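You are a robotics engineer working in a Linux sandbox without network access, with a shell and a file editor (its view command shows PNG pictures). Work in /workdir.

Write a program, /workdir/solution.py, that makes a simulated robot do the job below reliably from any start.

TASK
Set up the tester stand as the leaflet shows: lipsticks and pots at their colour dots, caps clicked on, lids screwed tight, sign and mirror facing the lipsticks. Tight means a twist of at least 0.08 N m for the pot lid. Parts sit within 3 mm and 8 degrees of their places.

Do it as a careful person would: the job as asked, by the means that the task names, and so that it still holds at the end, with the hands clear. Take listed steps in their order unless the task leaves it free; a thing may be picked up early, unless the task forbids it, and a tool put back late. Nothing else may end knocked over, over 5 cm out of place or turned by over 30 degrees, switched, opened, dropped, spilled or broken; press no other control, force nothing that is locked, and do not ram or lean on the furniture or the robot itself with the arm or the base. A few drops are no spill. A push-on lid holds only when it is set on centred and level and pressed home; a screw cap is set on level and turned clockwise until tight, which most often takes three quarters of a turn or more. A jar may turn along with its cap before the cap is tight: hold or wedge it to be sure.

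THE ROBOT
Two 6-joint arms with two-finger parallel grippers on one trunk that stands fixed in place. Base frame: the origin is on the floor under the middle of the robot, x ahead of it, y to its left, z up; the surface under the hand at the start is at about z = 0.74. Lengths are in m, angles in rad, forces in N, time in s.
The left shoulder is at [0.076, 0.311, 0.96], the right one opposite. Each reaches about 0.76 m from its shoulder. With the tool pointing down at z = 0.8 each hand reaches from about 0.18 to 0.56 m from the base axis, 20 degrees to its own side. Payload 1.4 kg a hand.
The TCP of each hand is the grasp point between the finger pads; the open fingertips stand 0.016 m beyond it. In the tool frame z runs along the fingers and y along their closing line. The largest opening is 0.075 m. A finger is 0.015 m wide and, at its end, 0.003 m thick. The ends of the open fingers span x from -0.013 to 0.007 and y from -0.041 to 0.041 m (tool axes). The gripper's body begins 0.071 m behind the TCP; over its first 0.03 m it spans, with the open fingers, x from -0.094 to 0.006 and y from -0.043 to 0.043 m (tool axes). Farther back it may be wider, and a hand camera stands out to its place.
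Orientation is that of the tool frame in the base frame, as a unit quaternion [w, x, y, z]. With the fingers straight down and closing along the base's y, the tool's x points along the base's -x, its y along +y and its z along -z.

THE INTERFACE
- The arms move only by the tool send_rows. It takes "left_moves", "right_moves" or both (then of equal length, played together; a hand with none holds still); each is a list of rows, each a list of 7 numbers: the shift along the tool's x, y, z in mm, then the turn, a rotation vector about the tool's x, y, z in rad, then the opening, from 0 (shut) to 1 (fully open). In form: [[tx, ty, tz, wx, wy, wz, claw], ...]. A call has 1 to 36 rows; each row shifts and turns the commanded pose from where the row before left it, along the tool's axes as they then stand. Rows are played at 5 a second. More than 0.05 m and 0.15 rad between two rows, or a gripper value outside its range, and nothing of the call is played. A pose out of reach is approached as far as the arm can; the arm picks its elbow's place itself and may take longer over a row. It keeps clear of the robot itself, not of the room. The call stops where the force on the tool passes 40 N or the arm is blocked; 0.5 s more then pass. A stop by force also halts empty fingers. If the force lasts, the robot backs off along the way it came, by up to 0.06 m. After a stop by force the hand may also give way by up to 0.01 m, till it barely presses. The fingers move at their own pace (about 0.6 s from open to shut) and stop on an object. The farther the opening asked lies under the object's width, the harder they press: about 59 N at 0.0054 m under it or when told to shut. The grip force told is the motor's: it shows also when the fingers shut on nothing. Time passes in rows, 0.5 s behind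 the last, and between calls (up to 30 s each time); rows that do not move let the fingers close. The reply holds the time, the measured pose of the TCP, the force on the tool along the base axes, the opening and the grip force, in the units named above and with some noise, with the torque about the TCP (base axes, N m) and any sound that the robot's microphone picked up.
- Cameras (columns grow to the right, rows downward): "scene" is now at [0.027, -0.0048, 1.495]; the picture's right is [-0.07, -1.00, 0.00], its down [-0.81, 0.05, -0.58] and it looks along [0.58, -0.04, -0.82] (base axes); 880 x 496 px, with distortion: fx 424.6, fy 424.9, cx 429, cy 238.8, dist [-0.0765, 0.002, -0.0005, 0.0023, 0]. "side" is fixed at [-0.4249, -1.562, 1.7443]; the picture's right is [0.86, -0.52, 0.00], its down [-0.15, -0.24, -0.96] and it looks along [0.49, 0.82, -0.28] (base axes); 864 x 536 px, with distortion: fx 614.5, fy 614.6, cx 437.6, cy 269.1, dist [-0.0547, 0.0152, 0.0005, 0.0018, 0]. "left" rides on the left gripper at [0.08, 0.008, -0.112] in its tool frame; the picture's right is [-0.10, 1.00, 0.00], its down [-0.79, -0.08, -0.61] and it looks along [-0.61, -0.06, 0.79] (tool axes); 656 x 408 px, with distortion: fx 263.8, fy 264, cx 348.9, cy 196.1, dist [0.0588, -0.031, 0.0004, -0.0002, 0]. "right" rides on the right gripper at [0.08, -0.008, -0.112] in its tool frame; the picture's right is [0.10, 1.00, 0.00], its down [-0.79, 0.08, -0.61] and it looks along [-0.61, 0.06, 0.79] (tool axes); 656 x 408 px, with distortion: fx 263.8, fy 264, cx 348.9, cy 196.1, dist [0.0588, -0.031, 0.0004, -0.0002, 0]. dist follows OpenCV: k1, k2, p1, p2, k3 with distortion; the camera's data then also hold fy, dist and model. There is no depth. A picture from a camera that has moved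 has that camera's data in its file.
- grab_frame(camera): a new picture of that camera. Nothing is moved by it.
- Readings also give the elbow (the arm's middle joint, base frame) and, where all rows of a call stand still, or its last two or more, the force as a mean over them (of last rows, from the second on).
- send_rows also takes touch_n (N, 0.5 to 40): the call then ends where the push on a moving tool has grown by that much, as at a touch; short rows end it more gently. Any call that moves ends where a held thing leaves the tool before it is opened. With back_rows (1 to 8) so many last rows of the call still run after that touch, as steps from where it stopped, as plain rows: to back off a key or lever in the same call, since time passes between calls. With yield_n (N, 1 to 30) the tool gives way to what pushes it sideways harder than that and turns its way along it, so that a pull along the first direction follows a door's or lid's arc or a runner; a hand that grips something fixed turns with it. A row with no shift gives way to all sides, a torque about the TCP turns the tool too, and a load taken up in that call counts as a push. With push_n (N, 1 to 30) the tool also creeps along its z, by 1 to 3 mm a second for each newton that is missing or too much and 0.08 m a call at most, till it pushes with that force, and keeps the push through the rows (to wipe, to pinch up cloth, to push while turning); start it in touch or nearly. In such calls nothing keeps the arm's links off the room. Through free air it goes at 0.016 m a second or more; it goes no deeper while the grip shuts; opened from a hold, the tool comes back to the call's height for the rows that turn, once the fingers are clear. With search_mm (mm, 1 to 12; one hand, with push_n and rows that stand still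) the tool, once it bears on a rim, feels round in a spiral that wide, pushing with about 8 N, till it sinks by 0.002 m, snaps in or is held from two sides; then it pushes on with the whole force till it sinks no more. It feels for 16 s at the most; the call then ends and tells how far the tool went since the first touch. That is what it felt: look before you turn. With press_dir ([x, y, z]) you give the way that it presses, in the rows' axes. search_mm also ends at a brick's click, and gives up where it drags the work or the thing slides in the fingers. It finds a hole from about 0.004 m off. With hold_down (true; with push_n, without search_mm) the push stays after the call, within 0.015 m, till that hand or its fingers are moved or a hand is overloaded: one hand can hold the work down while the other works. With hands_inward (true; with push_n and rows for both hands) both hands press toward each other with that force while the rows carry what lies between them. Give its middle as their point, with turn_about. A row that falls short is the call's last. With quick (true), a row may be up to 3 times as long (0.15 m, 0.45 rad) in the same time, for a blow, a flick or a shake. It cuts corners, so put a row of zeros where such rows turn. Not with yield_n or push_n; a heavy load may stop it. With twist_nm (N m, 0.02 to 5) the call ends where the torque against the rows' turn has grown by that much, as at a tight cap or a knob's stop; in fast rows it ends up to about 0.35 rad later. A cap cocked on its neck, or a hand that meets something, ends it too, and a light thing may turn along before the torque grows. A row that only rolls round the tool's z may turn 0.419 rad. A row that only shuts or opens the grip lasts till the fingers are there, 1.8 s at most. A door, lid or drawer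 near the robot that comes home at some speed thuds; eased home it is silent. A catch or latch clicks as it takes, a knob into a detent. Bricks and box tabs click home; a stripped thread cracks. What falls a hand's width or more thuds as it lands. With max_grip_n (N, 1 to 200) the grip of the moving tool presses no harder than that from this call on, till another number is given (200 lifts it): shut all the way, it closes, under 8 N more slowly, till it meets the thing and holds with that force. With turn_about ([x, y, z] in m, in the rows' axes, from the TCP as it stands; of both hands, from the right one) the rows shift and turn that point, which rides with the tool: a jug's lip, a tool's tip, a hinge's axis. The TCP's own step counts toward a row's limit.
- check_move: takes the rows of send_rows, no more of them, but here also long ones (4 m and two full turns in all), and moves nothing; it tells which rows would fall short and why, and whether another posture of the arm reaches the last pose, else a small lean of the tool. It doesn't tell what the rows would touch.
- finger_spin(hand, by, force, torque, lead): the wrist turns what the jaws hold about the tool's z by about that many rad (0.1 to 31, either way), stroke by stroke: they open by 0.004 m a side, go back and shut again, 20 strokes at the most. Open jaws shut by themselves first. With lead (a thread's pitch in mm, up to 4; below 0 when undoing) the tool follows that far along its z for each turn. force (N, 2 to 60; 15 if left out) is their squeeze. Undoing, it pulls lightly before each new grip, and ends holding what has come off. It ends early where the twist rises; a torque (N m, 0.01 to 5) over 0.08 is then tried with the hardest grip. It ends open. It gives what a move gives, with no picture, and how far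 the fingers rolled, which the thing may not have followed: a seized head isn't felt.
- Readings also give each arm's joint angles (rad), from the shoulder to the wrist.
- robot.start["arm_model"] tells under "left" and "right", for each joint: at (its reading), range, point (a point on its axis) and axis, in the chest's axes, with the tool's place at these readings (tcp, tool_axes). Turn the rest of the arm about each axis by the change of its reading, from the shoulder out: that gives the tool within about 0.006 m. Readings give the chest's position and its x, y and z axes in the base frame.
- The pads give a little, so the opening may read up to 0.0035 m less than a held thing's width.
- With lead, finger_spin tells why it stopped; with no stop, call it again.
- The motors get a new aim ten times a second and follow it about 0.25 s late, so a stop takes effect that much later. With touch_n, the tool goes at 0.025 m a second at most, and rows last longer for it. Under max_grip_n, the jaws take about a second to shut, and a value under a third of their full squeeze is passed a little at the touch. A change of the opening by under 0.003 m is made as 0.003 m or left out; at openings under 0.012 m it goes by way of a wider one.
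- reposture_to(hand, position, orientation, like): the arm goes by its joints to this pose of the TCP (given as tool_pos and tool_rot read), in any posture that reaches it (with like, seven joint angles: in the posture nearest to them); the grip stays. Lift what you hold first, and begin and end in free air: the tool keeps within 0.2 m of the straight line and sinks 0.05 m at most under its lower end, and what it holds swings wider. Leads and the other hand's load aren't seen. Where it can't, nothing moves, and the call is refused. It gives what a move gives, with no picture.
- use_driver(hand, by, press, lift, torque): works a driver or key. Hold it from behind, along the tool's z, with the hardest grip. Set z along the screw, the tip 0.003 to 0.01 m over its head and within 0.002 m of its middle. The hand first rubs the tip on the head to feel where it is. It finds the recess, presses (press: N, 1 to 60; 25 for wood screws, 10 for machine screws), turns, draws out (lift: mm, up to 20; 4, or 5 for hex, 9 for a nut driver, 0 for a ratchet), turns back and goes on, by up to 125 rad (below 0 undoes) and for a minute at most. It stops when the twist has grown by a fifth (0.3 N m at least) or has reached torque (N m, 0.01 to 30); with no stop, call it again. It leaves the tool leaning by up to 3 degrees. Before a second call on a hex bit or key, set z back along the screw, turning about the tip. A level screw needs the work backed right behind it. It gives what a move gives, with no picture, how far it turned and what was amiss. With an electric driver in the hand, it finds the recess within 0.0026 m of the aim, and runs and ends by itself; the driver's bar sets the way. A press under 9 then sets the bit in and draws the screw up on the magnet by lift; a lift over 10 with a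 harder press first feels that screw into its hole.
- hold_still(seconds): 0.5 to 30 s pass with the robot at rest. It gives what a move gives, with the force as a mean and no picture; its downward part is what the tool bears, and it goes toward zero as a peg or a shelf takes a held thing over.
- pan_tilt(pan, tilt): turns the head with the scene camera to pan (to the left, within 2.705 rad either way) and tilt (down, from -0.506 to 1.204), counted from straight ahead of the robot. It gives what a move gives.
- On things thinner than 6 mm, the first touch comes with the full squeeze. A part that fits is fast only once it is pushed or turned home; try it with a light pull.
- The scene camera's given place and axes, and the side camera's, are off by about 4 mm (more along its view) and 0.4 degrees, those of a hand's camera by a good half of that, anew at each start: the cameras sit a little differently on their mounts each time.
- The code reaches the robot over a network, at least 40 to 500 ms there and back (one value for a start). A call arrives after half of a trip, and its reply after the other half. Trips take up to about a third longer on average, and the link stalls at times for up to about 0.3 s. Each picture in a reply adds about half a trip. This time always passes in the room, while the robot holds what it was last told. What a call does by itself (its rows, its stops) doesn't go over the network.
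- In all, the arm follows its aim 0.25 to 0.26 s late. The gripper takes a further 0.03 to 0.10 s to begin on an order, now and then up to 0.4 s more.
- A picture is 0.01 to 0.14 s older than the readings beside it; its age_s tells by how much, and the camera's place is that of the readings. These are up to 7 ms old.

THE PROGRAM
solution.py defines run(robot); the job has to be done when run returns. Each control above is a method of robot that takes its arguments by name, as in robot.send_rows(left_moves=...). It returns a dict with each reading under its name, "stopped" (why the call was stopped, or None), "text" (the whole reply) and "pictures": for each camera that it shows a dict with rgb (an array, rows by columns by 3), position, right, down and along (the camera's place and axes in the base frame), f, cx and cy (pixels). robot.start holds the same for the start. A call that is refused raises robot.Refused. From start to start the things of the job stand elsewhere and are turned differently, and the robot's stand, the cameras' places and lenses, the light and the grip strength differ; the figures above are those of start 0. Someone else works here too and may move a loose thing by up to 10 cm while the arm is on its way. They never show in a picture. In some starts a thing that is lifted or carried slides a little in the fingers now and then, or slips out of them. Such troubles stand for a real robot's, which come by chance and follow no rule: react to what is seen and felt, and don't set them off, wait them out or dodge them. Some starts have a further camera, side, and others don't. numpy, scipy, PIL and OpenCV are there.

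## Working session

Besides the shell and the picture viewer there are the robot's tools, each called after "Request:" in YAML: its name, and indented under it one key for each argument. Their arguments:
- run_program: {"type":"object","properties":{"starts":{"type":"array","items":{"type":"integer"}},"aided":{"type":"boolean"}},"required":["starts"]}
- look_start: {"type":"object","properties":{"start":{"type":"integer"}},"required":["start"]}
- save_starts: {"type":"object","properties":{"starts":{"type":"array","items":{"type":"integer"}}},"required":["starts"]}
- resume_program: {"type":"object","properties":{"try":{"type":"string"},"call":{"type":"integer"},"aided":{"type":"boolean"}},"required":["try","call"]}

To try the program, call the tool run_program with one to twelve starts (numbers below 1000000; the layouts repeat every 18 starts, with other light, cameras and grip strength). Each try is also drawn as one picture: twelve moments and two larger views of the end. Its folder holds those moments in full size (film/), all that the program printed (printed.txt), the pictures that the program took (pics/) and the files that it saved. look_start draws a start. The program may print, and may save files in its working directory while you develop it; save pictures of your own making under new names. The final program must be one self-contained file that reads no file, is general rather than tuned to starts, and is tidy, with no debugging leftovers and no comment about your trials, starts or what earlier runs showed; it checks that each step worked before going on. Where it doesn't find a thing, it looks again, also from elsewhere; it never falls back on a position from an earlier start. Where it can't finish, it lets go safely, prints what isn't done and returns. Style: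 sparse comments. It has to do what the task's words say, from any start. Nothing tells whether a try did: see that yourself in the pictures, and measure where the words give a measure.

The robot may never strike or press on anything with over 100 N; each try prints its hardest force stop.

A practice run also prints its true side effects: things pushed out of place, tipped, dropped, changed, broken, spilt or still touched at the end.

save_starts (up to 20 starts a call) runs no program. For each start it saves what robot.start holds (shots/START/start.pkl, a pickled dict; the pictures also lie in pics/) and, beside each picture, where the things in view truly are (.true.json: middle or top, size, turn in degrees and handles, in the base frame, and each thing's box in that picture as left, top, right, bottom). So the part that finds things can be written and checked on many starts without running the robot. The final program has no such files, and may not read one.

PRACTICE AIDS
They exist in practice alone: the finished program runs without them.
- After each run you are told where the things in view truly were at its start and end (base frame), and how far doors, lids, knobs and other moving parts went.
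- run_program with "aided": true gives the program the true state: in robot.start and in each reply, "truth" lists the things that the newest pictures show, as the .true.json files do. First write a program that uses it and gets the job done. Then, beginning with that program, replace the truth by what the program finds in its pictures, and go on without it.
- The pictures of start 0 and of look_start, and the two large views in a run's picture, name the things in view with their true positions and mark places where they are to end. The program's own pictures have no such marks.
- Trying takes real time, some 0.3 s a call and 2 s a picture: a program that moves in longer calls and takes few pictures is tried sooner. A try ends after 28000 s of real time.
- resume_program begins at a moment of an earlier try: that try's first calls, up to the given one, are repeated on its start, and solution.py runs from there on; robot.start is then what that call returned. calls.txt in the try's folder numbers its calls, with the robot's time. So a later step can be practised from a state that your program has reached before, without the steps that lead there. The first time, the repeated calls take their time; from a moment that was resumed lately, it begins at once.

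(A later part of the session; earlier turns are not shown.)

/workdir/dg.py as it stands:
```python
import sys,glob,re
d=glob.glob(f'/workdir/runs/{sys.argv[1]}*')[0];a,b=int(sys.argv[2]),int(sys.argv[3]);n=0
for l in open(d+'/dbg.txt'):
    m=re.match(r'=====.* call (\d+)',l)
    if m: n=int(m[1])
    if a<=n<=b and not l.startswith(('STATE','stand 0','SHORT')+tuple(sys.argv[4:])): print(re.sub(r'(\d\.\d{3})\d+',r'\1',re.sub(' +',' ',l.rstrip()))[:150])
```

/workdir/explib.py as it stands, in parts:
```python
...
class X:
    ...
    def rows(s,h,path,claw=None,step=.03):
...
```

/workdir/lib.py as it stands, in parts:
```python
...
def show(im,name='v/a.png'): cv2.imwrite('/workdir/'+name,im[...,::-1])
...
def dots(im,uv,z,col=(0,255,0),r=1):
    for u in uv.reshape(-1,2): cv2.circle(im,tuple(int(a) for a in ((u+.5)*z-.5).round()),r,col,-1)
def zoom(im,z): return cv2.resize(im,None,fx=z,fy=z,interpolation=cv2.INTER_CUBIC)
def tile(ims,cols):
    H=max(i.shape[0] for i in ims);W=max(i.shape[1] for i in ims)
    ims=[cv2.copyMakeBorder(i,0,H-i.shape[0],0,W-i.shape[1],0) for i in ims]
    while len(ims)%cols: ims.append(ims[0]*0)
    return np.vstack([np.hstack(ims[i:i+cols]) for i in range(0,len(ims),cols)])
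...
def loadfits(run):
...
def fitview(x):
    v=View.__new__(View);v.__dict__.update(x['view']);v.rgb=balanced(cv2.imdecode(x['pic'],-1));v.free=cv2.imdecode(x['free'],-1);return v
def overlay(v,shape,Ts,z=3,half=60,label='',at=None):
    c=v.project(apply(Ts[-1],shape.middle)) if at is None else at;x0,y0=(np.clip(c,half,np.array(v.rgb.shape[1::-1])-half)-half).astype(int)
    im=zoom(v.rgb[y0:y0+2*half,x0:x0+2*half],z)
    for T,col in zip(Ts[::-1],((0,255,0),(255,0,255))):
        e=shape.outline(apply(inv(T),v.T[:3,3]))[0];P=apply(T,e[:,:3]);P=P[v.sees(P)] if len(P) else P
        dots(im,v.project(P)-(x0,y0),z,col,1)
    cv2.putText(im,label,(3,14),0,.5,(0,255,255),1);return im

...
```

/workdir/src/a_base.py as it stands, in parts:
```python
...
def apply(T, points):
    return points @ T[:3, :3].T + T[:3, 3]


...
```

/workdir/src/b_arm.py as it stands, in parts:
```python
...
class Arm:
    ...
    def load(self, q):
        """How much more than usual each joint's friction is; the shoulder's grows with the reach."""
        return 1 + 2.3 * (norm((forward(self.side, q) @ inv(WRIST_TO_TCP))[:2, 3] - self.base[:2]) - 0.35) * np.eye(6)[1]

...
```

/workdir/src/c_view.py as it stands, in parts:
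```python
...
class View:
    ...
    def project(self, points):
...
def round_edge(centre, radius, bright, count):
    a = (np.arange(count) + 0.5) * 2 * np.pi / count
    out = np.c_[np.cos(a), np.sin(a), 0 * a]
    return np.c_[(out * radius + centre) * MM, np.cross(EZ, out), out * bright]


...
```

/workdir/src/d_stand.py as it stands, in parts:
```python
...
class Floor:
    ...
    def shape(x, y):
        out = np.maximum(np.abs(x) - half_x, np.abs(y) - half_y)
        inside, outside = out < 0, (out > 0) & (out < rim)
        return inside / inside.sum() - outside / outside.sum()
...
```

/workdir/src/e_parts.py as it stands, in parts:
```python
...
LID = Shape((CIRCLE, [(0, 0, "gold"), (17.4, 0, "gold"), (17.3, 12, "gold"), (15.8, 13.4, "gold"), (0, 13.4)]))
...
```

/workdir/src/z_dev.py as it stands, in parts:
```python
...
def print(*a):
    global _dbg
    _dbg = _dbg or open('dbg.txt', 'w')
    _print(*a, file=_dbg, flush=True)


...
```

```bash
cd /workdir; cat src/z_dev.py exp/e50.py t34.py st.py t33.py t32.py; cat build.sh
```

```text
_print, _dbg, _rec = print, None, [None]


def print(*a):
    global _dbg
    _dbg = _dbg or open('dbg.txt', 'w')
    _print(*a, file=_dbg, flush=True)


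class Recorder:
    """Development only: keeps every call and reply."""
    def __init__(s, robot):
        s.robot, s.Refused, s.log = robot, robot.Refused, []
        s.start, s.clock = robot.start, robot.start['clock']
        s.truth = robot.start.get('truth')
        s.log.append(('start', {}, s.pack(robot.start)))
    def pack(s, r):
        r = dict(r)
        r['pictures'] = {c: {**p, 'rgb': cv2.imencode('.png', p['rgb'])[1]} for c, p in (r.get('pictures') or {}).items() if c != 'side'}
        return r
    def __getattr__(s, name):
        def call(**k):
            try: r = getattr(s.robot, name)(**k)
            except s.Refused as e:
                print('REFUSED', name, e); raise
            s.log.append((name, k, s.pack(r)))
            if r.get('truth') and k.get('camera') == 'scene': s.truth = r['truth']
            s.clock = r.get('clock', getattr(s, 'clock', 0))
            if r.get('stopped'): print('STOPPED', len(s.log) - 1, r['stopped'])
            if 'out of reach' in r['text']: print('SHORT', len(s.log) - 1, [l for l in r['text'].split('\n') if 'out of reach' in l][0][55:])
            for line in r['text'].split('\n'):
                if 'sound' in line or 'hear' in line: print('SOUND', len(s.log) - 1, line)
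            return r
        return call


_run = run


def run(robot):
    import pickle, traceback, time
    np.set_printoptions(precision=4, suppress=True, linewidth=170)
    rec = _rec[0] = Recorder(robot)
    try:
        _run(rec)
    except Exception:
        print(traceback.format_exc()); _print(traceback.format_exc()[-600:])
    finally:
        print('cpu', round(time.process_time()), 'calls', len(rec.log))
        pickle.dump(rec.log, open('log.pkl', 'wb'))


def say(*a):
    print(*a); _print(*a)


_marks = [None]


def mark(job):
    n = getattr(job, 'base', 0) + len(job.robot.log) - 1
    if n != _marks[0]:
        _marks[0] = n; save_state(job, 'c%04d' % n)


def keep_views(views):
    import pickle
    with open('views.pkl', 'ab') as f:
        pickle.dump((len(_rec[0].log) - 1, [{**{k: x for k, x in v.__dict__.items() if k not in ('rgb', 'free')}, 'png': cv2.imencode('.png', v.rgb)[1], 'free': cv2.imencode('.png', v.free)[1]} for v in views]), f)


def save_state(job, name):
    import pickle
    t, seats = job.table, [s for step in STEPS for s in step] + [SPARE_SLOT]
    pickle.dump(dict(new=True, tight=[seats.index(s) for s in job.tight],
        arms={h: dict(x=a.x, lag=a.lag, command=a.command, opening=a.opening, q=a.q, width=a.width, sightings=job.sightings[a],
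                      held=a.held and t.parts.index(a.held), hold=getattr(a, 'hold', None), grasped=getattr(a, 'grasped', None), aim=a.aim) for h, a in job.arms.items()},
        base=getattr(job, 'base', 0) + len(job.robot.log) - 1, active=job.active and job.active.name, head=job.head, stands=job.stands,
        table={k: v for k, v in t.__dict__.items() if k != 'parts'},
        parts=[(p.kind.name, p.T, p.seat and seats.index(p.seat)) for p in t.parts]), open(name + '.state', 'wb'))
    print('STATE', name, 'call', getattr(job, 'base', 0) + len(job.robot.log) - 1, job.robot.clock)


def load_state(job, pattern='*/*'):
    import pickle, glob
    found = [(sum(norm(v['q'] - job.arms[h].q) for h, v in d['arms'].items()), f, d) for f in sorted(glob.glob('/workdir/runs/' + pattern + '.state'))[::-1] for d in [pickle.load(open(f, 'rb'))]]
    gap, f, d = min(found, key=lambda x: x[0])
    print('LOADED', f, gap)
    job.base = d.get('base', 0)
    seats = [s for step in STEPS for s in step] + [SPARE_SLOT]
    job.tight = {seats[i] for i in d.get('tight', ())}
    t = job.table = Table.__new__(Table)
    t.failures = []; t.handy = {}; t.margin = 2 * MM; t.__dict__.update(d['table']); t.parts = []
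    for name, T, seat in d['parts']:
        if name == 'hoop': continue
        t.parts.append(Part([k for k in KINDS if k.name == name][0], T)); t.parts[-1].seat = None if seat is None else seats[seat]
    for h, v in d['arms'].items():
        a = job.arms[h]; a.tune(v['x']); job.sightings[a] = v['sightings']
        a.lag, a.command, a.opening, a.q, a.width, a.hold = v['lag'] if d.get('new') else a.lag, v['command'], v['opening'], v['q'], v['width'], v['hold']
        a.grasped, a.aim = v.get('grasped'), v.get('aim', forward(a.side, a.command))
        a.held = None if v['held'] is None else t.parts[v['held']]
    job.active, job.head, job.stands = job.arms.get(d['active']), d['head'], d['stands']


_fit_shape, _fits = fit_shape, []


def fit_shape(shape, view, T, *a, **k):
    import pickle, inspect
    out = _fit_shape(shape, view, T, *a, **k)
    name = [x.name for x in KINDS if x.shape.bodies is shape.bodies][0]
    with open('fits.pkl', 'ab') as f:
        pickle.dump(dict(who=inspect.stack(0)[1].function, name=name, T0=T, T=out[0], call=_rec[0] and len(_rec[0].log) - 1,
                         view={k: v for k, v in view.__dict__.items() if k not in ('rgb', 'free')}, free=cv2.imencode('.png', view.free)[1]), f)
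    return out


class Saboteur:
    def __init__(s, robot, arm):
        s.robot, s.arm, s.Refused, s.doom = robot, arm, robot.Refused, None
    def __getattr__(s, name):
        return getattr(s.robot, name)
    def send_rows(s, **k):
        key = s.arm.name + '_moves'
        rows = k[key]
        if s.doom is None or not s.arm.held:
            s.doom = None
            return s.robot.send_rows(**k)
        if len(rows) <= s.doom:
            s.doom -= len(rows) + 2
            s.doom = max(s.doom, 0)
            return s.robot.send_rows(**k)
        n, s.doom = s.doom, None
        wide = min((s.arm.width + 0.012) / OPEN, 1)
        rows = rows[:n] + [r[:6] + [wide] for r in rows[n:n + 2]]
        r = s.robot.send_rows(**{key: rows})
        r = s.robot.send_rows(**{key: [[0] * 6 + [wide]]})
        print('NOTE DROP', s.arm.held.kind.name, 'at', (apply(inv(_job[0].table.stand), np.array(r[s.arm.name + '_tool_pos'])) * 1e3).round())
        T = s.arm.model(np.delete(r[s.arm.name + '_joint angles'], 2), 0)
        if T[2, 3] < 0.86:
            s.robot.send_rows(**{key: [[0, 0, -15, 0, 0, 0, wide]] * 3})
        r = dict(s.robot.send_rows(**{key: [[0] * 7]}))
        r['stopped'] = 'dropped'
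        return r


_job = [None]


def run(robot):
    import random
    job = _job[0] = Job(robot)
    seed = int(abs(robot.start['left_tool_pos'][0]) * 1e4 + abs(robot.start['right_tool_pos'][1]) * 1e4)
    rng, doomed, take = random.Random(seed), set(), job.take
    steps, victims = [((0, 2), (0, 2)), ((0, 1), (1,)), ((3,), (3,))][seed % 3]
    print('NOTE steps', steps)
    for arm in job.arms.values():
        arm.robot = Saboteur(robot, arm)
    def take_(arm, part, seat, plan):
        plan = take(arm, part, seat, plan)
        if plan[3] and seat not in doomed and any(seat in STEPS[k] for k in victims):
            doomed.add(seat)
            arm.robot.doom = rng.randint(5, 32)
        return plan
    job.take = take_
    fill = job.choose
    def choose(seats):
        if len(robot.log) > 620: raise EOFError
        return fill(seats)
    job.choose = choose
    job.prepare()
    job.bring_stand()
    job.patience = 12
    try:
        for k in steps:
            mark(job)
            job.fill(STEPS[k])
    except EOFError:
        print('NOTE budget')
    mark(job)
    job.clear_hands(job.put_aside, job.park)
    job.overview()
    say("Not done: " + "; ".join(s.kind.name for k in steps for s in STEPS[k] if not job.table.sitter(s)))
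from lib import *
def fitviews(run,who):
    d=glob.glob(f'/workdir/runs/{run}')[0];log=pickle.load(open(d+'/log.pkl','rb'));f=open(d+'/fits.pkl','rb');out=[]
    while 1:
        try: x=pickle.load(f)
        except EOFError: break
        if x['who']!=who: continue
        out.append(x)
    groups=[list(g) for k,g in itertools.groupby(out,key=lambda x:(x['call'],x['name']))]
    for g in groups:
        c=g[0]['call'];grabs=[i for i in range(c-14,c+1) if log[i][0]=='grab_frame' and log[i][1]['camera']!='scene'];vs=[]
        for x in g:
            w=View.__new__(View);w.__dict__.update(x['view']);w.free=cv2.imdecode(x['free'],-1)
            def gap(i):
                r=log[i][2];j=i
                while 'left_tool_pos' not in log[j][2]: j-=1
                h=log[i][1]['camera'];return norm(np.delete(log[j][2][h+'_joint angles'],2)-w.q)-1e-6*i
            i=min(grabs,key=gap);w.rgb=balanced(cv2.imdecode(list(log[i][2]['pictures'].values())[0]['rgb'],-1));w.call=i;w.T0=x['T0'];vs.append(w)
        yield c,g[0]['name'],vs
if __name__=='__main__':
  far=[frame((5,5,0))]
  for run in sys.argv[1:]:
    for c,name,vs in fitviews('042_start'+run,'shows_in'):
        kind=[k for k in KINDS if k.name==name][0];sh=kind.shape
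        S=flattened(vs[-1].T0);S[2,3]=0.74+{'pot':.02,'cup':.02,'lid':.0486,'lipstick':.01}[name.split()[-1]]
        for v in vs: v.T=S@inv(v.T0)@v.T
        t0=time.time();m=apply(S,sh.middle)
        s0=sh.score(vs,S[:3,:3],m[None],.0005)[0]
        centre,R=m,S[:3,:3]
        for step in (.002,.001): s1,centre,R,_=climb(sh,vs,far,centre,R,step,PERCHED)
        s2,T=search(sh,vs,far,m+.004*EZ,(),True)
        d=lambda c,R:'%s %2d'%(((c-m)*1e3).round(0),np.degrees(np.arccos(np.clip(R[2,2],-1,1))))
        print(run,c,name[:10],len(vs),'seat %.2f | climb %.2f'%(s0,s1+.08),d(centre,R),'| search %.2f'%(s2+.08),d(apply(T,sh.middle),T[:3,:3]),'%.1fs'%(time.time()-t0))
from lib import *
exec(open('/workdir/src/z_dev.py').read().split('def load_state')[1].split('_fit_shape')[0].join(['def load_state','']))
def stateat(run,call):
    d=glob.glob(f'/workdir/runs/{run}*')[0];log=loadlog(run);n=call
    while 'left_joint angles' not in log[n][2]: n-=1
    r=Replay(log);r.start=unpack(log[n][2]);r.i=call;job=Job(r);load_state(job,os.path.basename(d)+'/c%04d'%call);return job
from st import *
def chain(t,arms,p,seat):
    keep=p.T
    for arm in arms.values():
        out=[];t0=time.time();p.T=keep
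        for k in range(5):
            r=Planner(t,arm,p).plan(seat)
            if not r: out.append('STUCK');break
            out.append('%.1f/%.0f'%(r[0],np.degrees(np.arccos(np.clip(r[2][2,2],-1,1)))));p.T=r[2]
            if r[3]: break
        p.T=keep;print(p.kind.name,p.middle().round(3),p.T[:3,2].round(1),arm.name,t.margin,out,round(time.time()-t0,1))
if __name__=='__main__':
  for run,c,ks in (('042_start4',192,(2,3)),('042_start7',212,(3,4))):
    job=stateat(run,c);t=job.table;t.failures=[]
    for k in ks:
        for t.margin in (.002,-.002): chain(t,job.arms,t.loose(LIPSTICKS[k])[0],LIPSTICK_SEATS[k])
  job=stateat('042_start0',207);t=job.table;t.failures=[]
  for t.margin in (.002,-.002): chain(t,job.arms,t.loose(POTS[1])[0],POT_SEATS[1])
from st import *
import builtins
def surveys(run):
    f=open(glob.glob(f'/workdir/runs/{run}*/views.pkl')[0],'rb')
    while 1:
        try: n,vs=pickle.load(f)
        except EOFError: return
        out=[]
        for x in vs:
            w=View.__new__(View);w.__dict__.update(x);w.rgb=cv2.imdecode(x['png'],-1);w.free=cv2.imdecode(x['free'],-1);del w.png;out.append(w)
        yield n,out
if __name__=='__main__':
  for s in sys.argv[1:]:
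    run='041_start'+s;d=glob.glob(f'runs/{run}')[0]
    st=pickle.load(open(sorted(glob.glob(d+'/*.state'))[0],'rb'))
    t=Table(st['stands'][0]);t.__dict__.update({k:v for k,v in st['table'].items() if k!='stand'});t.parts=[]
    it=surveys(run);a=next(it)[1];b=next(it)[1];t0=time.time()
    import io,contextlib
    o=io.StringIO()
    with contextlib.redirect_stdout(o): t.identify(b,[k for k in KINDS if k.hand=='right'])
    new=[l for l in o.getvalue().split('\n') if l]
    old=[l.strip() for l in open(d+'/dbg.txt') if l.startswith('found')]
    old=[l for l in old[:19] if any(k in l for k in ('pot','lid','cup','mirror'))][:8]
    print(s,round(time.time()-t0,1),'s')
    f=lambda l:(l.split('[')[0][6:].strip(),np.array(l.split('[')[1].split(']')[0].split(),float))
    for l in new:
        n,p=f(l);m=min((f(x) for x in old),key=lambda x:norm(x[1]-p))
        print('  ',n,'|',m[0].split()[-1],(norm(m[1]-p)*1e3).round(1),end=';')
    print(len(new))
#!/bin/bash
# build.sh [experiment file]: assembles solution.py
cd /workdir; cat src/[a-y]_*.py $1 src/z_dev.py > solution.py; python -c "import ast;ast.parse(open('solution.py').read())"
```

```bash
cd /workdir; cat lib.py; cat src/f_space.py; sed -n 1,60p src/d_stand.py; grep -h "left the tool" -r runs/04*/dbg.txt | sed 's/STOPPED [0-9]*//' | sort | uniq -c
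```

```text
import glob,pickle,time,sys,os,json
for _f in sorted(glob.glob('/workdir/src/[a-y]_*.py')): exec(compile(open(_f).read(),_f,'exec'))
np.set_printoptions(precision=4,suppress=True,linewidth=170)
def show(im,name='v/a.png'): cv2.imwrite('/workdir/'+name,im[...,::-1])
def start(s): return pickle.load(open(f'/workdir/shots/{s}/start.pkl','rb'))
class FakeStart:
    def __init__(s,st): s.start=st
def dots(im,uv,z,col=(0,255,0),r=1):
    for u in uv.reshape(-1,2): cv2.circle(im,tuple(int(a) for a in ((u+.5)*z-.5).round()),r,col,-1)
def zoom(im,z): return cv2.resize(im,None,fx=z,fy=z,interpolation=cv2.INTER_CUBIC)
def tile(ims,cols):
    H=max(i.shape[0] for i in ims);W=max(i.shape[1] for i in ims)
    ims=[cv2.copyMakeBorder(i,0,H-i.shape[0],0,W-i.shape[1],0) for i in ims]
    while len(ims)%cols: ims.append(ims[0]*0)
    return np.vstack([np.hstack(ims[i:i+cols]) for i in range(0,len(ims),cols)])
def loadlog(run):
    return pickle.load(open(glob.glob(f'/workdir/runs/{run}*/log.pkl')[0],'rb'))
def unpack(r):
    r=dict(r);r['pictures']={c:{**p,'rgb':cv2.imdecode(p['rgb'],-1)} for c,p in r['pictures'].items()};return r
def commands(log,state=None):
    """yields index, hand, list of commanded joints per row, reading after"""
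    cmd={};arms={h:Arm(FakeStart(log[0][2]),h) for h in ('left','right')}
    if state: cmd={h:forward(arms[h].side,v['command']) for h,v in pickle.load(open(state,'rb'))['arms'].items()}
    for i,(name,k,r) in enumerate(log):
        if name=='reposture_to':
            cmd[k['hand']]=frame(k['position'],Rotation.from_quat(np.roll(k['orientation'],-1)).as_matrix());arms[k['hand']].read(r)
        if name=='send_rows':
            h='left' if 'left_moves' in k else 'right';a=arms[h];qs=[backward(a.side,cmd[h])];q0=a.q
            for row in k[h+'_moves']:
                cmd[h]=cmd[h]@twist(np.array(row[:6])*[1e-3,1e-3,1e-3,1,1,1]);qs.append(backward(a.side,cmd[h]))
            a.read(r);yield i,h,np.array(qs),q0,a.q,r
def loadviews(s=None):
    out=[]
    for d in pickle.load(open('/workdir/views.pkl','rb')):
        if s is not None and d['s']!=s: continue
        w=View.__new__(View);w.__dict__.update(d);w.rgb=cv2.imdecode(d['png'],-1);w.free=cv2.imdecode(d['free'],-1);del w.png;out.append(w)
    return out
def things(s): return json.load(open(f'/workdir/shots/{s}/pics/000_scene.true.json'))['things']
def truepose(t,h=None):
    h=h or t['size'][2];R=rot(np.radians(t['yaw'])*EZ)@rot(np.radians(t['tilt'])*EY)
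    return frame(np.array(t['centre'])-R[:,2]*h/2,R)
def sceneview(s):
    """scene view with its pose corrected on the true boxes"""
    v=View(start(s)['pictures']['scene']);P=[];U=[]
    for t in things(s):
        if 'box' in t and t['tilt']==0 and t['name'] in('tester lipstick','cream pot','swab cup','tester mirror','tester sign','tester stand'):
            C=np.array(list(itertools.product((-.5,.5),repeat=3)))*t['size']@rot(np.radians(t['yaw'])*EZ).T+t['centre'];P.append(C);b=t['box'];U.append([(b[0]+b[2])/2,(b[1]+b[3])/2])
    P=np.array(P);T0=v.T.copy()
    def res(x):
        v.T=T0@twist(x);u=v.project(P);return np.r_[((u.min(1)+u.max(1))/2-U).ravel(),x/([.012]*3+[.014]*3)]
    x,_=gauss_newton(res,np.zeros(6),3);res(x);return v
def loadsurvey(s):
    d=pickle.load(open(glob.glob(f'/workdir/runs/0[01][09]_start{s}/survey.pkl')[0],'rb'));out=[]
    for x in d['views']:
        w=View.__new__(View);w.__dict__.update(x);w.rgb=cv2.imdecode(x['png'],-1);w.free=cv2.imdecode(x['free'],-1);del w.png;out.append(w)
    d['views']=out
    try: X=pickle.load(open('/workdir/recal.pkl','rb'))
    except OSError: return d
    for h,vs in (('left',out[1:7]),('right',out[7:])):
        a=Arm(FakeStart(_st0()),h);a.tune(X[s,h])
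        for v in vs: v.tool=a.model(v.q,v.drag);v.T=v.tool@a.mount
    return d
@functools.cache
def _st0(): return {k:v for k,v in start(0).items() if k!='pictures'}
class Replay:
    """serves a recorded log again; calls must come in the same order"""
    class Refused(Exception): pass
    def __init__(s,log): s.log=log;s.i=0;s.start=unpack(log[0][2]);s.truth=None
    def __getattr__(s,name):
        def call(**k):
            if name=='reposture_to' and s.log[min(s.i+1,len(s.log)-1)][0]!=name: raise s.Refused('not in the log')
            s.i+=1
            while s.i<len(s.log) and s.log[s.i][0]=='reposture_to'!=name: s.i+=1
            if s.i>=len(s.log) or s.log[s.i][0]!=name: raise EOFError((s.i,name))
            r=unpack(s.log[s.i][2]);s.truth=r.get('truth',s.truth);return r
        return call
def handviews(log):
    """hand views of a log with joints and drag"""
    arms={h:Arm(FakeStart(log[0][2]),h) for h in ('left','right')};st={}
    for i,h,qs,q0,q1,r in commands(log): st[i]=(h,qs[-1],r)
    for i,(name,k,r) in enumerate(log):
        if i in st: a=arms[st[i][0]];a.read(r);a.command=st[i][1]
        if name=='grab_frame' and k['camera'] in arms:
            a=arms[k['camera']];a.robot=type('R',(),{'grab_frame':lambda s,camera,r=r:unpack(r)})();yield i,a
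def loadfits(run):
    d=glob.glob(f'/workdir/runs/{run}*')[0];log=pickle.load(open(d+'/log.pkl','rb'));out=[]
    with open(d+'/fits.pkl','rb') as f:
        while True:
            try: x=pickle.load(f)
            except EOFError: break
            i=x['call']
            while not(log[i][0]=='grab_frame'): i-=1
            x['pic']=list(log[i][2]['pictures'].values())[0]['rgb'];x['shape']=[k for k in KINDS if k.name==x['name']][0].shape;out.append(x)
    return out
def fitview(x):
    v=View.__new__(View);v.__dict__.update(x['view']);v.rgb=balanced(cv2.imdecode(x['pic'],-1));v.free=cv2.imdecode(x['free'],-1);return v
def overlay(v,shape,Ts,z=3,half=60,label='',at=None):
    c=v.project(apply(Ts[-1],shape.middle)) if at is None else at;x0,y0=(np.clip(c,half,np.array(v.rgb.shape[1::-1])-half)-half).astype(int)
    im=zoom(v.rgb[y0:y0+2*half,x0:x0+2*half],z)
    for T,col in zip(Ts[::-1],((0,255,0),(255,0,255))):
        e=shape.outline(apply(inv(T),v.T[:3,3]))[0];P=apply(T,e[:,:3]);P=P[v.sees(P)] if len(P) else P
        dots(im,v.project(P)-(x0,y0),z,col,1)
    cv2.putText(im,label,(3,14),0,.5,(0,255,255),1);return im

def stateof(run):
    l=open(glob.glob(f'/workdir/runs/{run}*/dbg.txt')[0]).readline().split()
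    return l[1] if l[0]=='LOADED' else None
# ---------------------------------------------------------------- free space

def solid(T, size, cylinder=False):
    """An obstacle that stands on the origin of T."""
    return inv(T @ frame(size[2] / 2 * EZ)), np.array(size) / 2, cylinder


def block(low, high, T=np.eye(4)):
    low, high = np.array(low), np.array(high)
    return solid(T @ frame(np.r_[(low + high)[:2] / 2, low[2]]), high - low)


def distances(points, obstacle):
    back, half, cylinder = obstacle
    p = np.abs(apply(back, points))
    if cylinder:
        p = np.stack([np.hypot(p[..., 0], p[..., 1]), 0 * p[..., 0], p[..., 2]], -1)
    return norm(np.maximum(p - half, 0)) + np.minimum((p - half).max(-1), 0)


def close_to(points, obstacles, reach):
    low, high = points.min(0), points.max(0)
    middle, radius = (low + high) / 2, norm(high - low) / 2 + reach
    return [(back, half, cylinder) for back, half, cylinder in obstacles
            if (np.abs(back[:3, :3] @ middle + back[:3, 3]) < half + radius).all()]


def clearance(points, obstacles, enough=0.03):
    return min([enough] + [distances(points, obstacle).min() for obstacle in close_to(points, obstacles, enough)])


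@functools.lru_cache(32)
def hand_points(opening):
    """Points on the surface of the fingers, the gripper's body and the camera, in the tool frame."""
    points = []
    for z in np.array([16, 10, 3, -4, -12, -20, -28, -37, -47, -56]) * MM:
        back, thick = (np.interp(-z, -FINGER[:, 0], FINGER[:, i]) for i in (1, 2))
        for x in np.linspace(back, FINGER_FRONT, int((FINGER_FRONT - back) / 0.011) + 2):
            points += [(x, side * (opening / 2 + y), z) for side in (-1, 1) for y in (0, thick)]
    points += itertools.product(np.linspace(-0.094, 0.006, 8), np.linspace(-0.046, 0.046, 8), (-0.06,))
    points += itertools.product(np.linspace(-0.096, 0.008, 6), (-0.05, 0, 0.05), (-0.075, -0.095))
    points += itertools.product((-0.096, -0.07, -0.015), (-0.025, 0, 0.025), (-0.115, -0.15))
    points += itertools.product((0.07, 0.087, 0.104), (-0.02, 0, 0.02), (-0.104, -0.136))
    points += [(x, 0, -0.118) for x in (0.01, 0.03, 0.05)]
    return np.array(points)


# the wrist's motors, which do not roll with the tool
WRIST_POINTS = np.array(list(itertools.product((-0.135, -0.1, -0.044, -0.015), (-0.028, 0.028), (-0.138, -0.195))))
ROBOT_PLATE = block((-0.2, -0.44, 0.83), (0.17, 0.44, 0.9))


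def screened(points, eye, obstacles):
    """For each point, whether an obstacle stands between it and the eye."""
    rays = points[:, None] + (eye - points)[:, None] * np.linspace(0.02, 0.95, 28)[:, None]
    return np.any([np.zeros(len(points))] + [(distances(rays, obstacle) < 0).any(1) for obstacle in close_to(rays.reshape(-1, 3), obstacles, 0)], 0)


# ---------------------------------------------------------------- the stand, in mm of its own frame

HOLES, HOLE_Y, STEP_TOP = (-100, -50, 0, 50, 100), -46, 26.4
POCKETS, RING, POCKET_Y, DECK, POCKET_TOP = (-98, -34, 30), 98, 10, 20, 34
RAILS, SLOT_Y, RAIL_TOP = ((-128.1, 32.2), (41, 131)), 63.4, 40


def stand_model():
    edges = [box_edge(-135, 135, -68.1, -24.2, STEP_TOP, -1, 30, 8),
             round_edge((RING, POCKET_Y, POCKET_TOP), 17.4, 1, 24),
             round_edge((RING, POCKET_Y, POCKET_TOP), 21.4, -1, 24)]
    boxes = [((-135, -68.1, 0), (135, -24.2, STEP_TOP)), ((-140, -75, 0), (140, 75, 6)),
             ((-135, -24, 0), (135, 55, DECK))]
    for x in HOLES:
        edges += [round_edge((x, HOLE_Y, STEP_TOP), 10, 1, 20), round_edge((x, -61.9, STEP_TOP), 4.7, 1, 10)]
    for x in POCKETS:
        edges.append(round_edge((x, POCKET_Y, DECK + 0.3), 4.6, 1, 10))
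        for half, bright in ((18.8, 1), (23.1, -1)):
            edges.append(box_edge(x - half, x + half, POCKET_Y - half, POCKET_Y + half, POCKET_TOP, bright, 7, 7))
        for u, v in ((-21, 0), (21, 0), (0, -21), (0, 21)):
            a, b = (2.1, 23.1) if u else (23.1, 2.1)
            boxes.append(((x + u - a, POCKET_Y + v - b, 0), (x + u + a, POCKET_Y + v + b, POCKET_TOP)))
    for x0, x1 in RAILS:
        count = int((x1 - x0) / 8)
        edges += [box_edge(x0, x1, 55.5, 72.9, RAIL_TOP, -1, count, 4),
                  box_edge(x0 + 4.1, x1 - 4.1, 60.9, 65.8, RAIL_TOP, 1, count, 2)]
        boxes.append(((x0, 55.5, 0), (x1, 72.9, RAIL_TOP)))
    return np.vstack(edges), np.array(boxes) * MM


STAND_EDGES, STAND_BOXES = stand_model()
STAND_OUTLINE = np.array([((-140, -75, 0), (140, 75, 7)), ((-135, -68, 0), (135, 55, STEP_TOP)),
                          ((-121, -13, 0), (120, 33, POCKET_TOP)), ((-128, 55, 0), (131, 73, RAIL_TOP))]) * MM


def fit_fingers(view):
    """The tool's pose as its fingers show it, with the information matrix and the share of edges that match."""
    inner = np.array([[4, 0, 16], [-4.9, 0, 16], [-12.2, 0, 8], [-18.7, 0, 0], [-24.9, 0, -10], [-32.5, 0, -22]])
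    outer = np.array([[6, 2.9, 15], [6.6, 4.3, 5], [7.1, 5.6, -5], [7.6, 7.3, -15], [8.1, 11, -25]])
    tip = np.array([[6, 0.5, 16], [6, 1.3, 16]])
    edges = []
    for side in (-1, 1):
        for line, bright in ((inner, -side * EY), (outer, side * EY), (tip, EZ)):
            line = (line + (view.width / MM / 2 + 0.4) * EY) * (1, side, 1)
            edges += [straight_edge(a, b, bright, 4) for a, b in zip(line, line[1:])]
    edges = np.vstack(edges)
    view.free[:] = 1
    T, shift = slide_edges(view, edges, [shifted(view.tool, view.T[:3, 2] * d) for d in np.arange(-9, 10, 3) * MM], 20)
    T = shifted(T, view.T[:3, :2] @ (shift / view.f * 0.145))
    return fit_edges([(view, edges)], T, view.tool, firmness([0.004] * 3 + [0.006] * 3), (4, 3, 2, 1.5, 1.5))


def stand_edges_in(view, T):
    points = STAND_EDGES[:, :3]
    return STAND_EDGES[view.sees(apply(T, points)) & ~behind_boxes(points, apply(inv(T), view.T[:3, 3]), STAND_BOXES)]


def fit_stand(view, prior, sigma, slide=0):
    """The stand's pose near the prior, its information matrix, and the share of its edges that match."""
    T, reaches = prior, (3, 2, 1.5, 1.5)
      1  stopped (right hand): the held thing left the tool; the commanded pose is now the measured one
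      1  stopped in row 1 (right hand): the held thing left the tool; the commanded pose is now the measured one
      1  stopped in row 12 (right hand): the held thing left the tool; the commanded pose is now the measured one
      1  stopped in row 17 (right hand): the held thing left the tool; the commanded pose is now the measured one
      2  stopped in row 19 (right hand): the held thing left the tool; the commanded pose is now the measured one
      1  stopped in row 26 (left hand): the held thing left the tool; the commanded pose is now the measured one
      1  stopped in row 26 (right hand): the held thing left the tool; the commanded pose is now the measured one
      1  stopped in row 28 (right hand): the held thing left the tool; the commanded pose is now the measured one
      1  stopped in row 4 (left hand): the held thing left the tool; the commanded pose is now the measured one
      1  stopped in row 5 (left hand): the held thing left the tool; the commanded pose is now the measured one
      1  stopped in row 5 (right hand): the held thing left the tool; the commanded pose is now the measured one
      2  stopped in row 6 (right hand): the held thing left the tool; the commanded pose is now the measured one
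      1  stopped in row 7 (left hand): the held thing left the tool; the commanded pose is now the measured one
      1  stopped in row 7 (right hand): the held thing left the tool; the commanded pose is now the measured one
      1 SETBACK in fit: the arm was stopped on its way: stopped in row 26 (left hand): the held thing left the tool; the commanded pose is now the measured one
      1 SETBACK in fit: the arm was stopped on its way: stopped in row 6 (right hand): the held thing left the tool; the commanded pose is now the measured one
      1 SETBACK in fit: the arm was stopped on its way: stopped in row 7 (right hand): the held thing left the tool; the commanded pose is now the measured one
      1 SETBACK in fit: the arm was stopped: stopped in row 17 (right hand): the held thing left the tool; the commanded pose is now the measured one
      1 SETBACK the arm was stopped on its way: stopped in row 19 (right hand): the held thing left the tool; the commanded pose is now the measured one call 378
      1 SETBACK the arm was stopped on its way: stopped in row 26 (left hand): the held thing left the tool; the commanded pose is now the measured one call 742
      1 SETBACK the arm was stopped on its way: stopped in row 26 (right hand): the held thing left the tool; the commanded pose is now the measured one call 176
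      1 SETBACK the arm was stopped on its way: stopped in row 28 (right hand): the held thing left the tool; the commanded pose is now the measured one call 402
      1 SETBACK the arm was stopped on its way: stopped in row 5 (left hand): the held thing left the tool; the commanded pose is now the measured one call 2082
      1 SETBACK the arm was stopped on its way: stopped in row 6 (right hand): the held thing left the tool; the commanded pose is now the measured one call 146
      1 SETBACK the arm was stopped on its way: stopped in row 7 (left hand): the held thing left the tool; the commanded pose is now the measured one call 998
      1 SETBACK the arm was stopped on its way: stopped in row 7 (right hand): the held thing left the tool; the commanded pose is now the measured one call 96
      1 SETBACK the arm was stopped: stopped in row 17 (right hand): the held thing left the tool; the commanded pose is now the measured one call 401
      1 the arm was stopped: stopped in row 12 (right hand): the held thing left the tool; the commanded pose is now the measured one
      1 the arm was stopped: stopped in row 19 (right hand): the held thing left the tool; the commanded pose is now the measured one
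```

```bash
cd /workdir; cat > t40.py <<'E'
from lib import *
import collections
res=collections.defaultdict(list)
for d in sorted(glob.glob('runs/04[01]_start*')):
    try: log=pickle.load(open(d+'/log.pkl','rb'))
    except Exception as e: continue
    for h in ('left','right'):
        held=None
        for i,(n,k,r) in enumerate(log):
            if h+'_gripper_width' not in r: continue
            w=r[h+'_gripper_width'];rows=k.get(h+'_moves')
            if rows is not None:
                o=rows[-1][6]
                if o==0 and held is None and 'max_grip_n' in k: held=[i,w,w,w,False,k['max_grip_n']]
                elif o>0 and held is not None:
                    if not held[4] and i-held[0]>4: res[(round(held[1]*1e3/2)*2,held[5])].append((round((held[2]-held[1])*1e3,1),round((held[3]-held[1])*1e3,1),d[5:],held[0]))
                    held=None
            if held is not None:
                held[2]=min(held[2],w);held[3]=max(held[3],w);held[4]|='left the tool' in r['text']
for k in sorted(res):
    v=res[k];print(k,len(v),'min',sorted(v)[:3],'max',sorted(v,key=lambda x:-x[1])[:2])
E
python t40.py
```

```text
(4, 8) 10 min [(-1.7, 0.0, '041_start30', 817), (-1.4, 0.0, '041_start33', 812), (-1.4, 0.0, '041_start34', 928)] max [(-0.4, 0.6, '040_start11', 1265), (-0.8, 0.0, '040_start11', 1228)]
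(6, 8) 14 min [(-3.7, 0.0, '040_start8', 1312), (-3.6, 0.0, '041_start20', 805), (-3.3, 0.0, '041_start18', 932)] max [(-2.7, 0.0, '040_start10', 1166), (-2.8, 0.0, '040_start5', 1132)]
(8, 8) 2 min [(-5.6, 0.0, '041_start33', 851), (-4.2, 0.0, '040_start10', 1205)] max [(-4.2, 0.0, '040_start10', 1205), (-5.6, 0.0, '041_start33', 851)]
(10, 8) 4 min [(-7.3, 0.0, '041_start31', 959), (-7.3, 0.0, '041_start34', 967), (-7.0, 0.0, '041_start18', 893)] max [(-7.0, 0.0, '041_start18', 893), (-6.9, 0.0, '041_start19', 925)]
(12, 8) 1 min [(-7.8, 0.0, '041_start32', 717)] max [(-7.8, 0.0, '041_start32', 717)]
(14, 20) 7 min [(-0.3, 0.0, '041_start31', 559), (0.0, 0.0, '040_start11', 784), (0.0, 0.0, '040_start11', 937)] max [(0.0, 0.0, '040_start11', 784), (0.0, 0.0, '040_start11', 937)]
(18, 14) 98 min [(-1.1, 0.0, '040_start10', 1139), (-0.8, 0.0, '041_start18', 821), (-0.8, 0.0, '041_start18', 862)] max [(-0.6, 0.3, '041_start20', 521), (-0.6, 0.2, '041_start35', 2378)]
(18, 20) 89 min [(-0.4, 0.0, '041_start30', 496), (-0.4, 0.0, '041_start30', 560), (-0.3, 0.0, '040_start8', 712)] max [(0.0, 0.0, '040_start10', 581), (0.0, 0.0, '040_start10', 609)]
(20, 14) 58 min [(-1.5, 0.0, '040_start11', 1045), (-1.3, 0.0, '040_start11', 1178), (-1.0, 0.0, '040_start8', 1200)] max [(0.0, 0.0, '040_start10', 771), (-0.5, 0.0, '040_start10', 787)]
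(26, 200) 19 min [(0.0, 0.0, '040_start11', 61), (0.0, 0.0, '040_start3', 60), (0.0, 0.0, '040_start5', 60)] max [(0.0, 0.7, '041_start32', 92), (0.0, 0.7, '041_start32', 76)]
(32, 30) 27 min [(-0.2, 0.0, '040_start5', 438), (-0.2, 0.0, '041_start18', 413), (-0.1, 0.0, '041_start35', 1793)] max [(0.0, 0.0, '040_start10', 443), (0.0, 0.0, '040_start10', 550)]
(34, 20) 70 min [(-0.7, 0.0, '041_start35', 1415), (-0.7, 0.0, '041_start35', 3345), (-0.5, 0.0, '041_start35', 576)] max [(0.0, 0.5, '041_start35', 1694), (0.0, 0.5, '041_start35', 3077)]
(34, 30) 96 min [(-1.0, 0.0, '041_start30', 271), (-0.7, 0.0, '041_start19', 297), (-0.4, 0.0, '040_start3', 413)] max [(0.0, 0.3, '040_start5', 345), (0.0, 0.2, '040_start9', 387)]
(36, 30) 46 min [(-0.2, 0.0, '041_start35', 230), (-0.1, 0.0, '041_start35', 128), (0.0, 0.0, '040_start10', 90)] max [(0.0, 0.0, '040_start10', 90), (0.0, 0.0, '040_start10', 113)]
(42, 14) 6 min [(0.0, 0.0, '040_start11', 1074), (0.0, 0.0, '040_start5', 924), (0.0, 0.0, '041_start30', 708)] max [(0.0, 0.0, '040_start11', 1074), (0.0, 0.0, '040_start5', 924)]
(44, 14) 1 min [(-0.2, 0.0, '041_start32', 1113)] max [(-0.2, 0.0, '041_start32', 1113)]
(46, 200) 3 min [(0.0, 0.0, '040_start8', 60), (0.0, 0.0, '040_start9', 60), (0.0, 0.0, '041_start34', 60)] max [(0.0, 0.0, '040_start8', 60), (0.0, 0.0, '040_start9', 60)]
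```

```bash
cd /workdir; cat cr.py; python dg.py 042_start3 335 362 2>/dev/null | head -60; ls runs/042_start3 | head -30
```

```text
from lib import *
# cr.py RUN call[:x,y,w,h] ... crops
log=loadlog(sys.argv[1]);ims=[]
for a in sys.argv[2:]:
    c,_,b=a.partition(':');i=int(c)
    while log[i][0]!='grab_frame': i+=1
    im=cv2.imdecode(list(log[i][2]['pictures'].values())[0]['rgb'],-1)
    if b: x,y,w,h=map(int,b.split(','));im=zoom(im[y:y+h,x:x+w],440/w)
    im=im.copy();cv2.putText(im,str(i),(5,20),0,.7,(0,255,255),2);ims.append(im)
show(tile(ims,min(len(ims),3 if ims[0].shape[1]<500 else 2)))
===== lid right call 345 772.0
spot 1 lid 0.57 0.57 [-2. -1. 0.] 0
take lid 0.07 True lean 0.0 skew 0.0 0.049 0.01
sharpen 0.58 1.0 [-0.266 0.383 -0.039]
sharpen 0.47 1.0 [1.688 0.553 0.097]
miss [-2.2 -1.7 -0.1 1.7 -1.4 3.4]
width 0.033 16.9
hold 0.35 [-3.3 0. -0.2 -0. -0.4 -0. ]
hold 0.31 [ 2.6 0. 0.1 -0. 0.3 -0. ]
hold 0.26 [ 0.1 0. 0. -0. -0. -0. ]
 hover [ 0.1 -0.8 3.1] [-3. 3. -4.] [0.7 0.8 1.8] 0.033
 down [-0.2 -0.5 -2.7] [-4. 2. -1.] [0.3 0.3 4.3] 0.033
 turned [-0.6 -0.2 -2.8] [ -8. 3. 2694.] [3.7 3.3 2.1] 0.033
 gripped [ 0.1 -1.5 -6.1] [-2. 0. -6.] [-0.8 -1.2 1.4] 0.033
 stroke 3.75 15 4 0.033
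 gripped [ 0.3 -1.5 -5.2] [ 1. 1. -3.] [ 0.2 -0.6 1. ] 0.033
 stroke 3.75 13 8 0.033
 gripped [-0.1 -0.4 -6.2] [ 2. 6. -3.] [1.2 0.5 1.4] 0.033
 stroke 3.75 14 15 0.033
 gripped [ 0.4 -0.8 -6.4] [-1. 2. -3.] [ 1. -0.5 3.2] 0.033
 stroke 3.75 18 1 0.033
 gripped [-0.1 -2.4 -5.7] [-5. 4. -2.] [-0.7 -1.9 1.9] 0.034
 1.35 18 0.05 [-0.9 -0.2 -5.6]
 stroke 3.800 9 16 0.034
SETBACK the lid does not get tight call 493
found mirror 0.54 [ 0.610 -0.365 0.796 ] [0. 0. 1.]
found swab cup 0.57 [ 0.68 -0.222 0.756] [0.98 0.17 0. ]
found lid 0.52 [ 0.554 -0.304 0.752] [0. 0. 1.]
 gripped [-0.4 -2.3 -6.8] [-4. 2. -6.] [-0.7 0.1 1.6] 0.034
 stroke 3.75 15 6 0.034
 gripped [ 0.2 -0.5 -5.2] [-0. 2. -2.] [ 1. -0.5 2.8] 0.033
 stroke 3.75 12 11 0.033
 gripped [ 0.4 -1. -4.6] [-3. 5. -2.] [ 1.2 -1.2 2.2] 0.033
 stroke 3.75 12 10 0.033
 gripped [ 0.6 -1.4 -6.2] [-1. 2. -3.] [ 0.2 -0.8 3.1] 0.033
 0.5 18 0.04 [-0.9 -0.5 -4.9]
 stroke 3.6 11 11 0.033
 gripped [ 0.1 -0.5 -4.7] [ 1. 3. -3.] [ 0.4 -0.9 3.4] 0.033
 stroke 3.75 17 5 0.033
SETBACK the lid does not get tight call 629
found mirror 0.46 [ 0.609 -0.365 0.796 ] [0. 0. 1.]
found swab cup 0.58 [ 0.678 -0.223 0.756] [0.99 0.15 0. ]
found lid 0.5 [ 0.554 -0.305 0.752] [0. 0. 1.]
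 gripped [ 0.6 -1.5 -5.4] [-2. -3. -2.] [-0.9 1.3 1.1] 0.033
 stroke 3.75 11 13 0.033
 gripped [ 0.8 -1.1 -4.9] [ 0. 3. -6.] [-0.2 -0.5 1.3] 0.033
 stroke 3.75 18 7 0.033
 gripped [ 0.6 -1.1 -4.5] [-2. -1. -0.] [ 1.8 -0.8 3.2] 0.033
 stroke 3.75 14 12 0.033
 gripped [ 1.7 0.2 -3.6] [-1. -1. -2.] [-0.1 0.8 3.6] 0.033
 stroke 3.75 13 8 0.033
 gripped [ 0.1 0.4 -4.5] [-0. -1. -4.] [1.8 1. 4. ] 0.034
 stroke 3.75 18 6 0.034
SETBACK the lid does not get tight call 766
found mirror 0.49 [ 0.611 -0.367 0.796] [0. 0. 1.]
found swab cup 0.57 [ 0.677 -0.222 0.756] [0.98 0.17 0. ]
found lid 0.59 [ 0.554 -0.304 0.752] [0. 0. 1.]
 gripped [ 0.8 -1.2 -4.6] [-2. -1. -2.] [ 0.4 -0.4 2.9] 0.034
 stroke 3.75 14 7 0.034
 gripped [-0.8 -0.3 -6.6] [1. 2. 1.] [0.8 1.1 2.7] 0.033
c0082.state
c0209.state
c0243.state
c0345.state
c0506.state
c0642.state
c0779.state
c0918.state
c1054.state
c1191.state
c1329.state
c1465.state
c1612.state
c1735.state
calls.txt
dbg.txt
film
film.png
fits.pkl
log.pkl
pics
printed.txt
solution.py
views.pkl
```

```bash
cd /workdir; cat > t41.py <<'E'
from lib import *
ims=[]
for run,a,b in (('042_start3',210,360),('041_start35',300,700)):
    F=[x for x in loadfits(run) if x['name']=='lid' and a<x['call']<b and x['who']=='sharpen']
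    for x in F[:12]:
        v=fitview(x);ims.append(overlay(v,LID,[x['T']],2,55,'%s %d'%(run[-2:],x['call'])));
        c=v.project(apply(x['T'],LID.middle));x0,y0=(np.clip(c,55,np.array(v.rgb.shape[1::-1])-55)-55).astype(int);ims[-1]=zoom(v.rgb[y0:y0+110,x0:x0+110],2);cv2.putText(ims[-1],'%s %d'%(run[-2:],x['call']),(3,14),0,.5,(0,255,255),1)
show(tile(ims,6))
E
python t41.py
```

```text
(no output)
```

View /workdir/v/a.png

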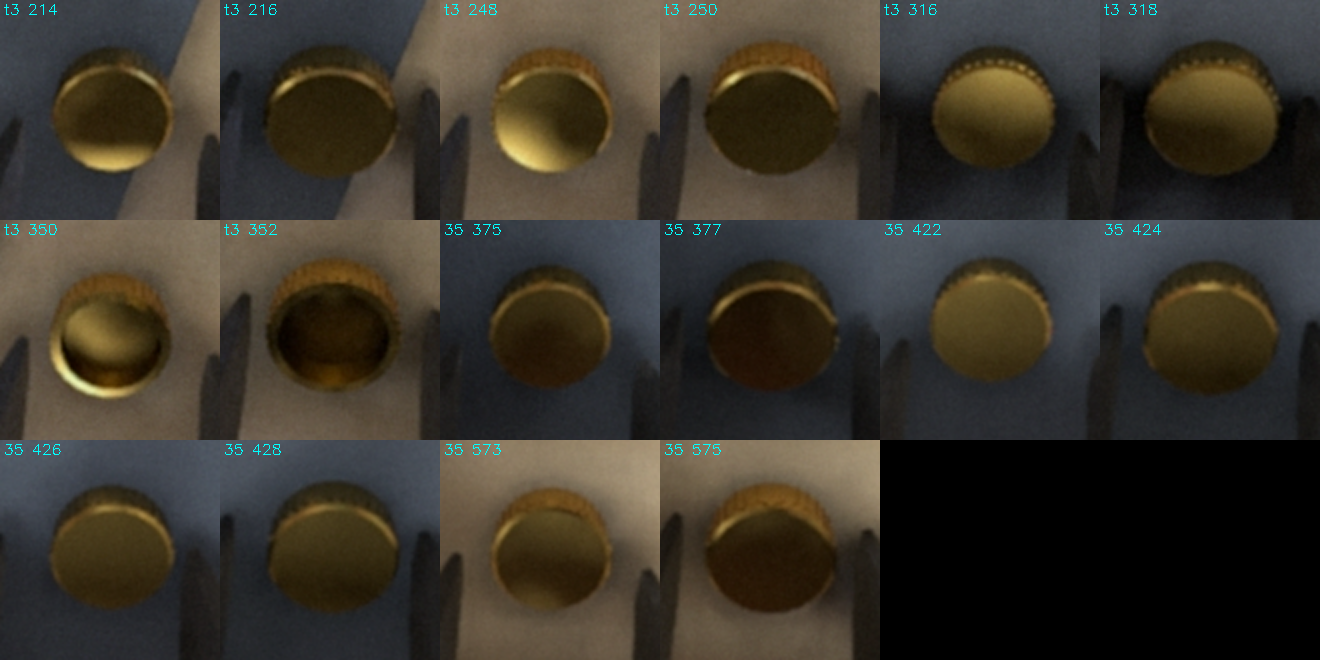

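```bash
cd /workdir; cat > t41.py <<'E'
from lib import *
ims=[]
F=[x for x in loadfits('042_start3') if x['name']=='lid' and 345<x['call']<360]
for x in F:
    v=fitview(x);T=x['T'];z=6
    c=v.project(apply(T,LID.middle));x0,y0=(np.clip(c,55,np.array(v.rgb.shape[1::-1])-55)-55).astype(int)
    im=zoom((255*(v.rgb[y0:y0+110,x0:x0+110]/255.)**.6).astype(np.uint8),z)
    for r,h,col in ((17.4,13.4,(0,255,0)),(15,13.4,(255,0,0)),(15,2.5,(0,255,255))):
        dots(im,v.project(apply(T,round_edge((0,0,h),r,1,36)[:,:3]))-(x0,y0),z,col,2)
    cv2.putText(im,'%s %d'%(x['who'],x['call']),(3,14),0,.5,(0,255,255),1);ims.append(im)
show(tile(ims[:4],2))
E
python t41.py
```

```text
(no output)
```

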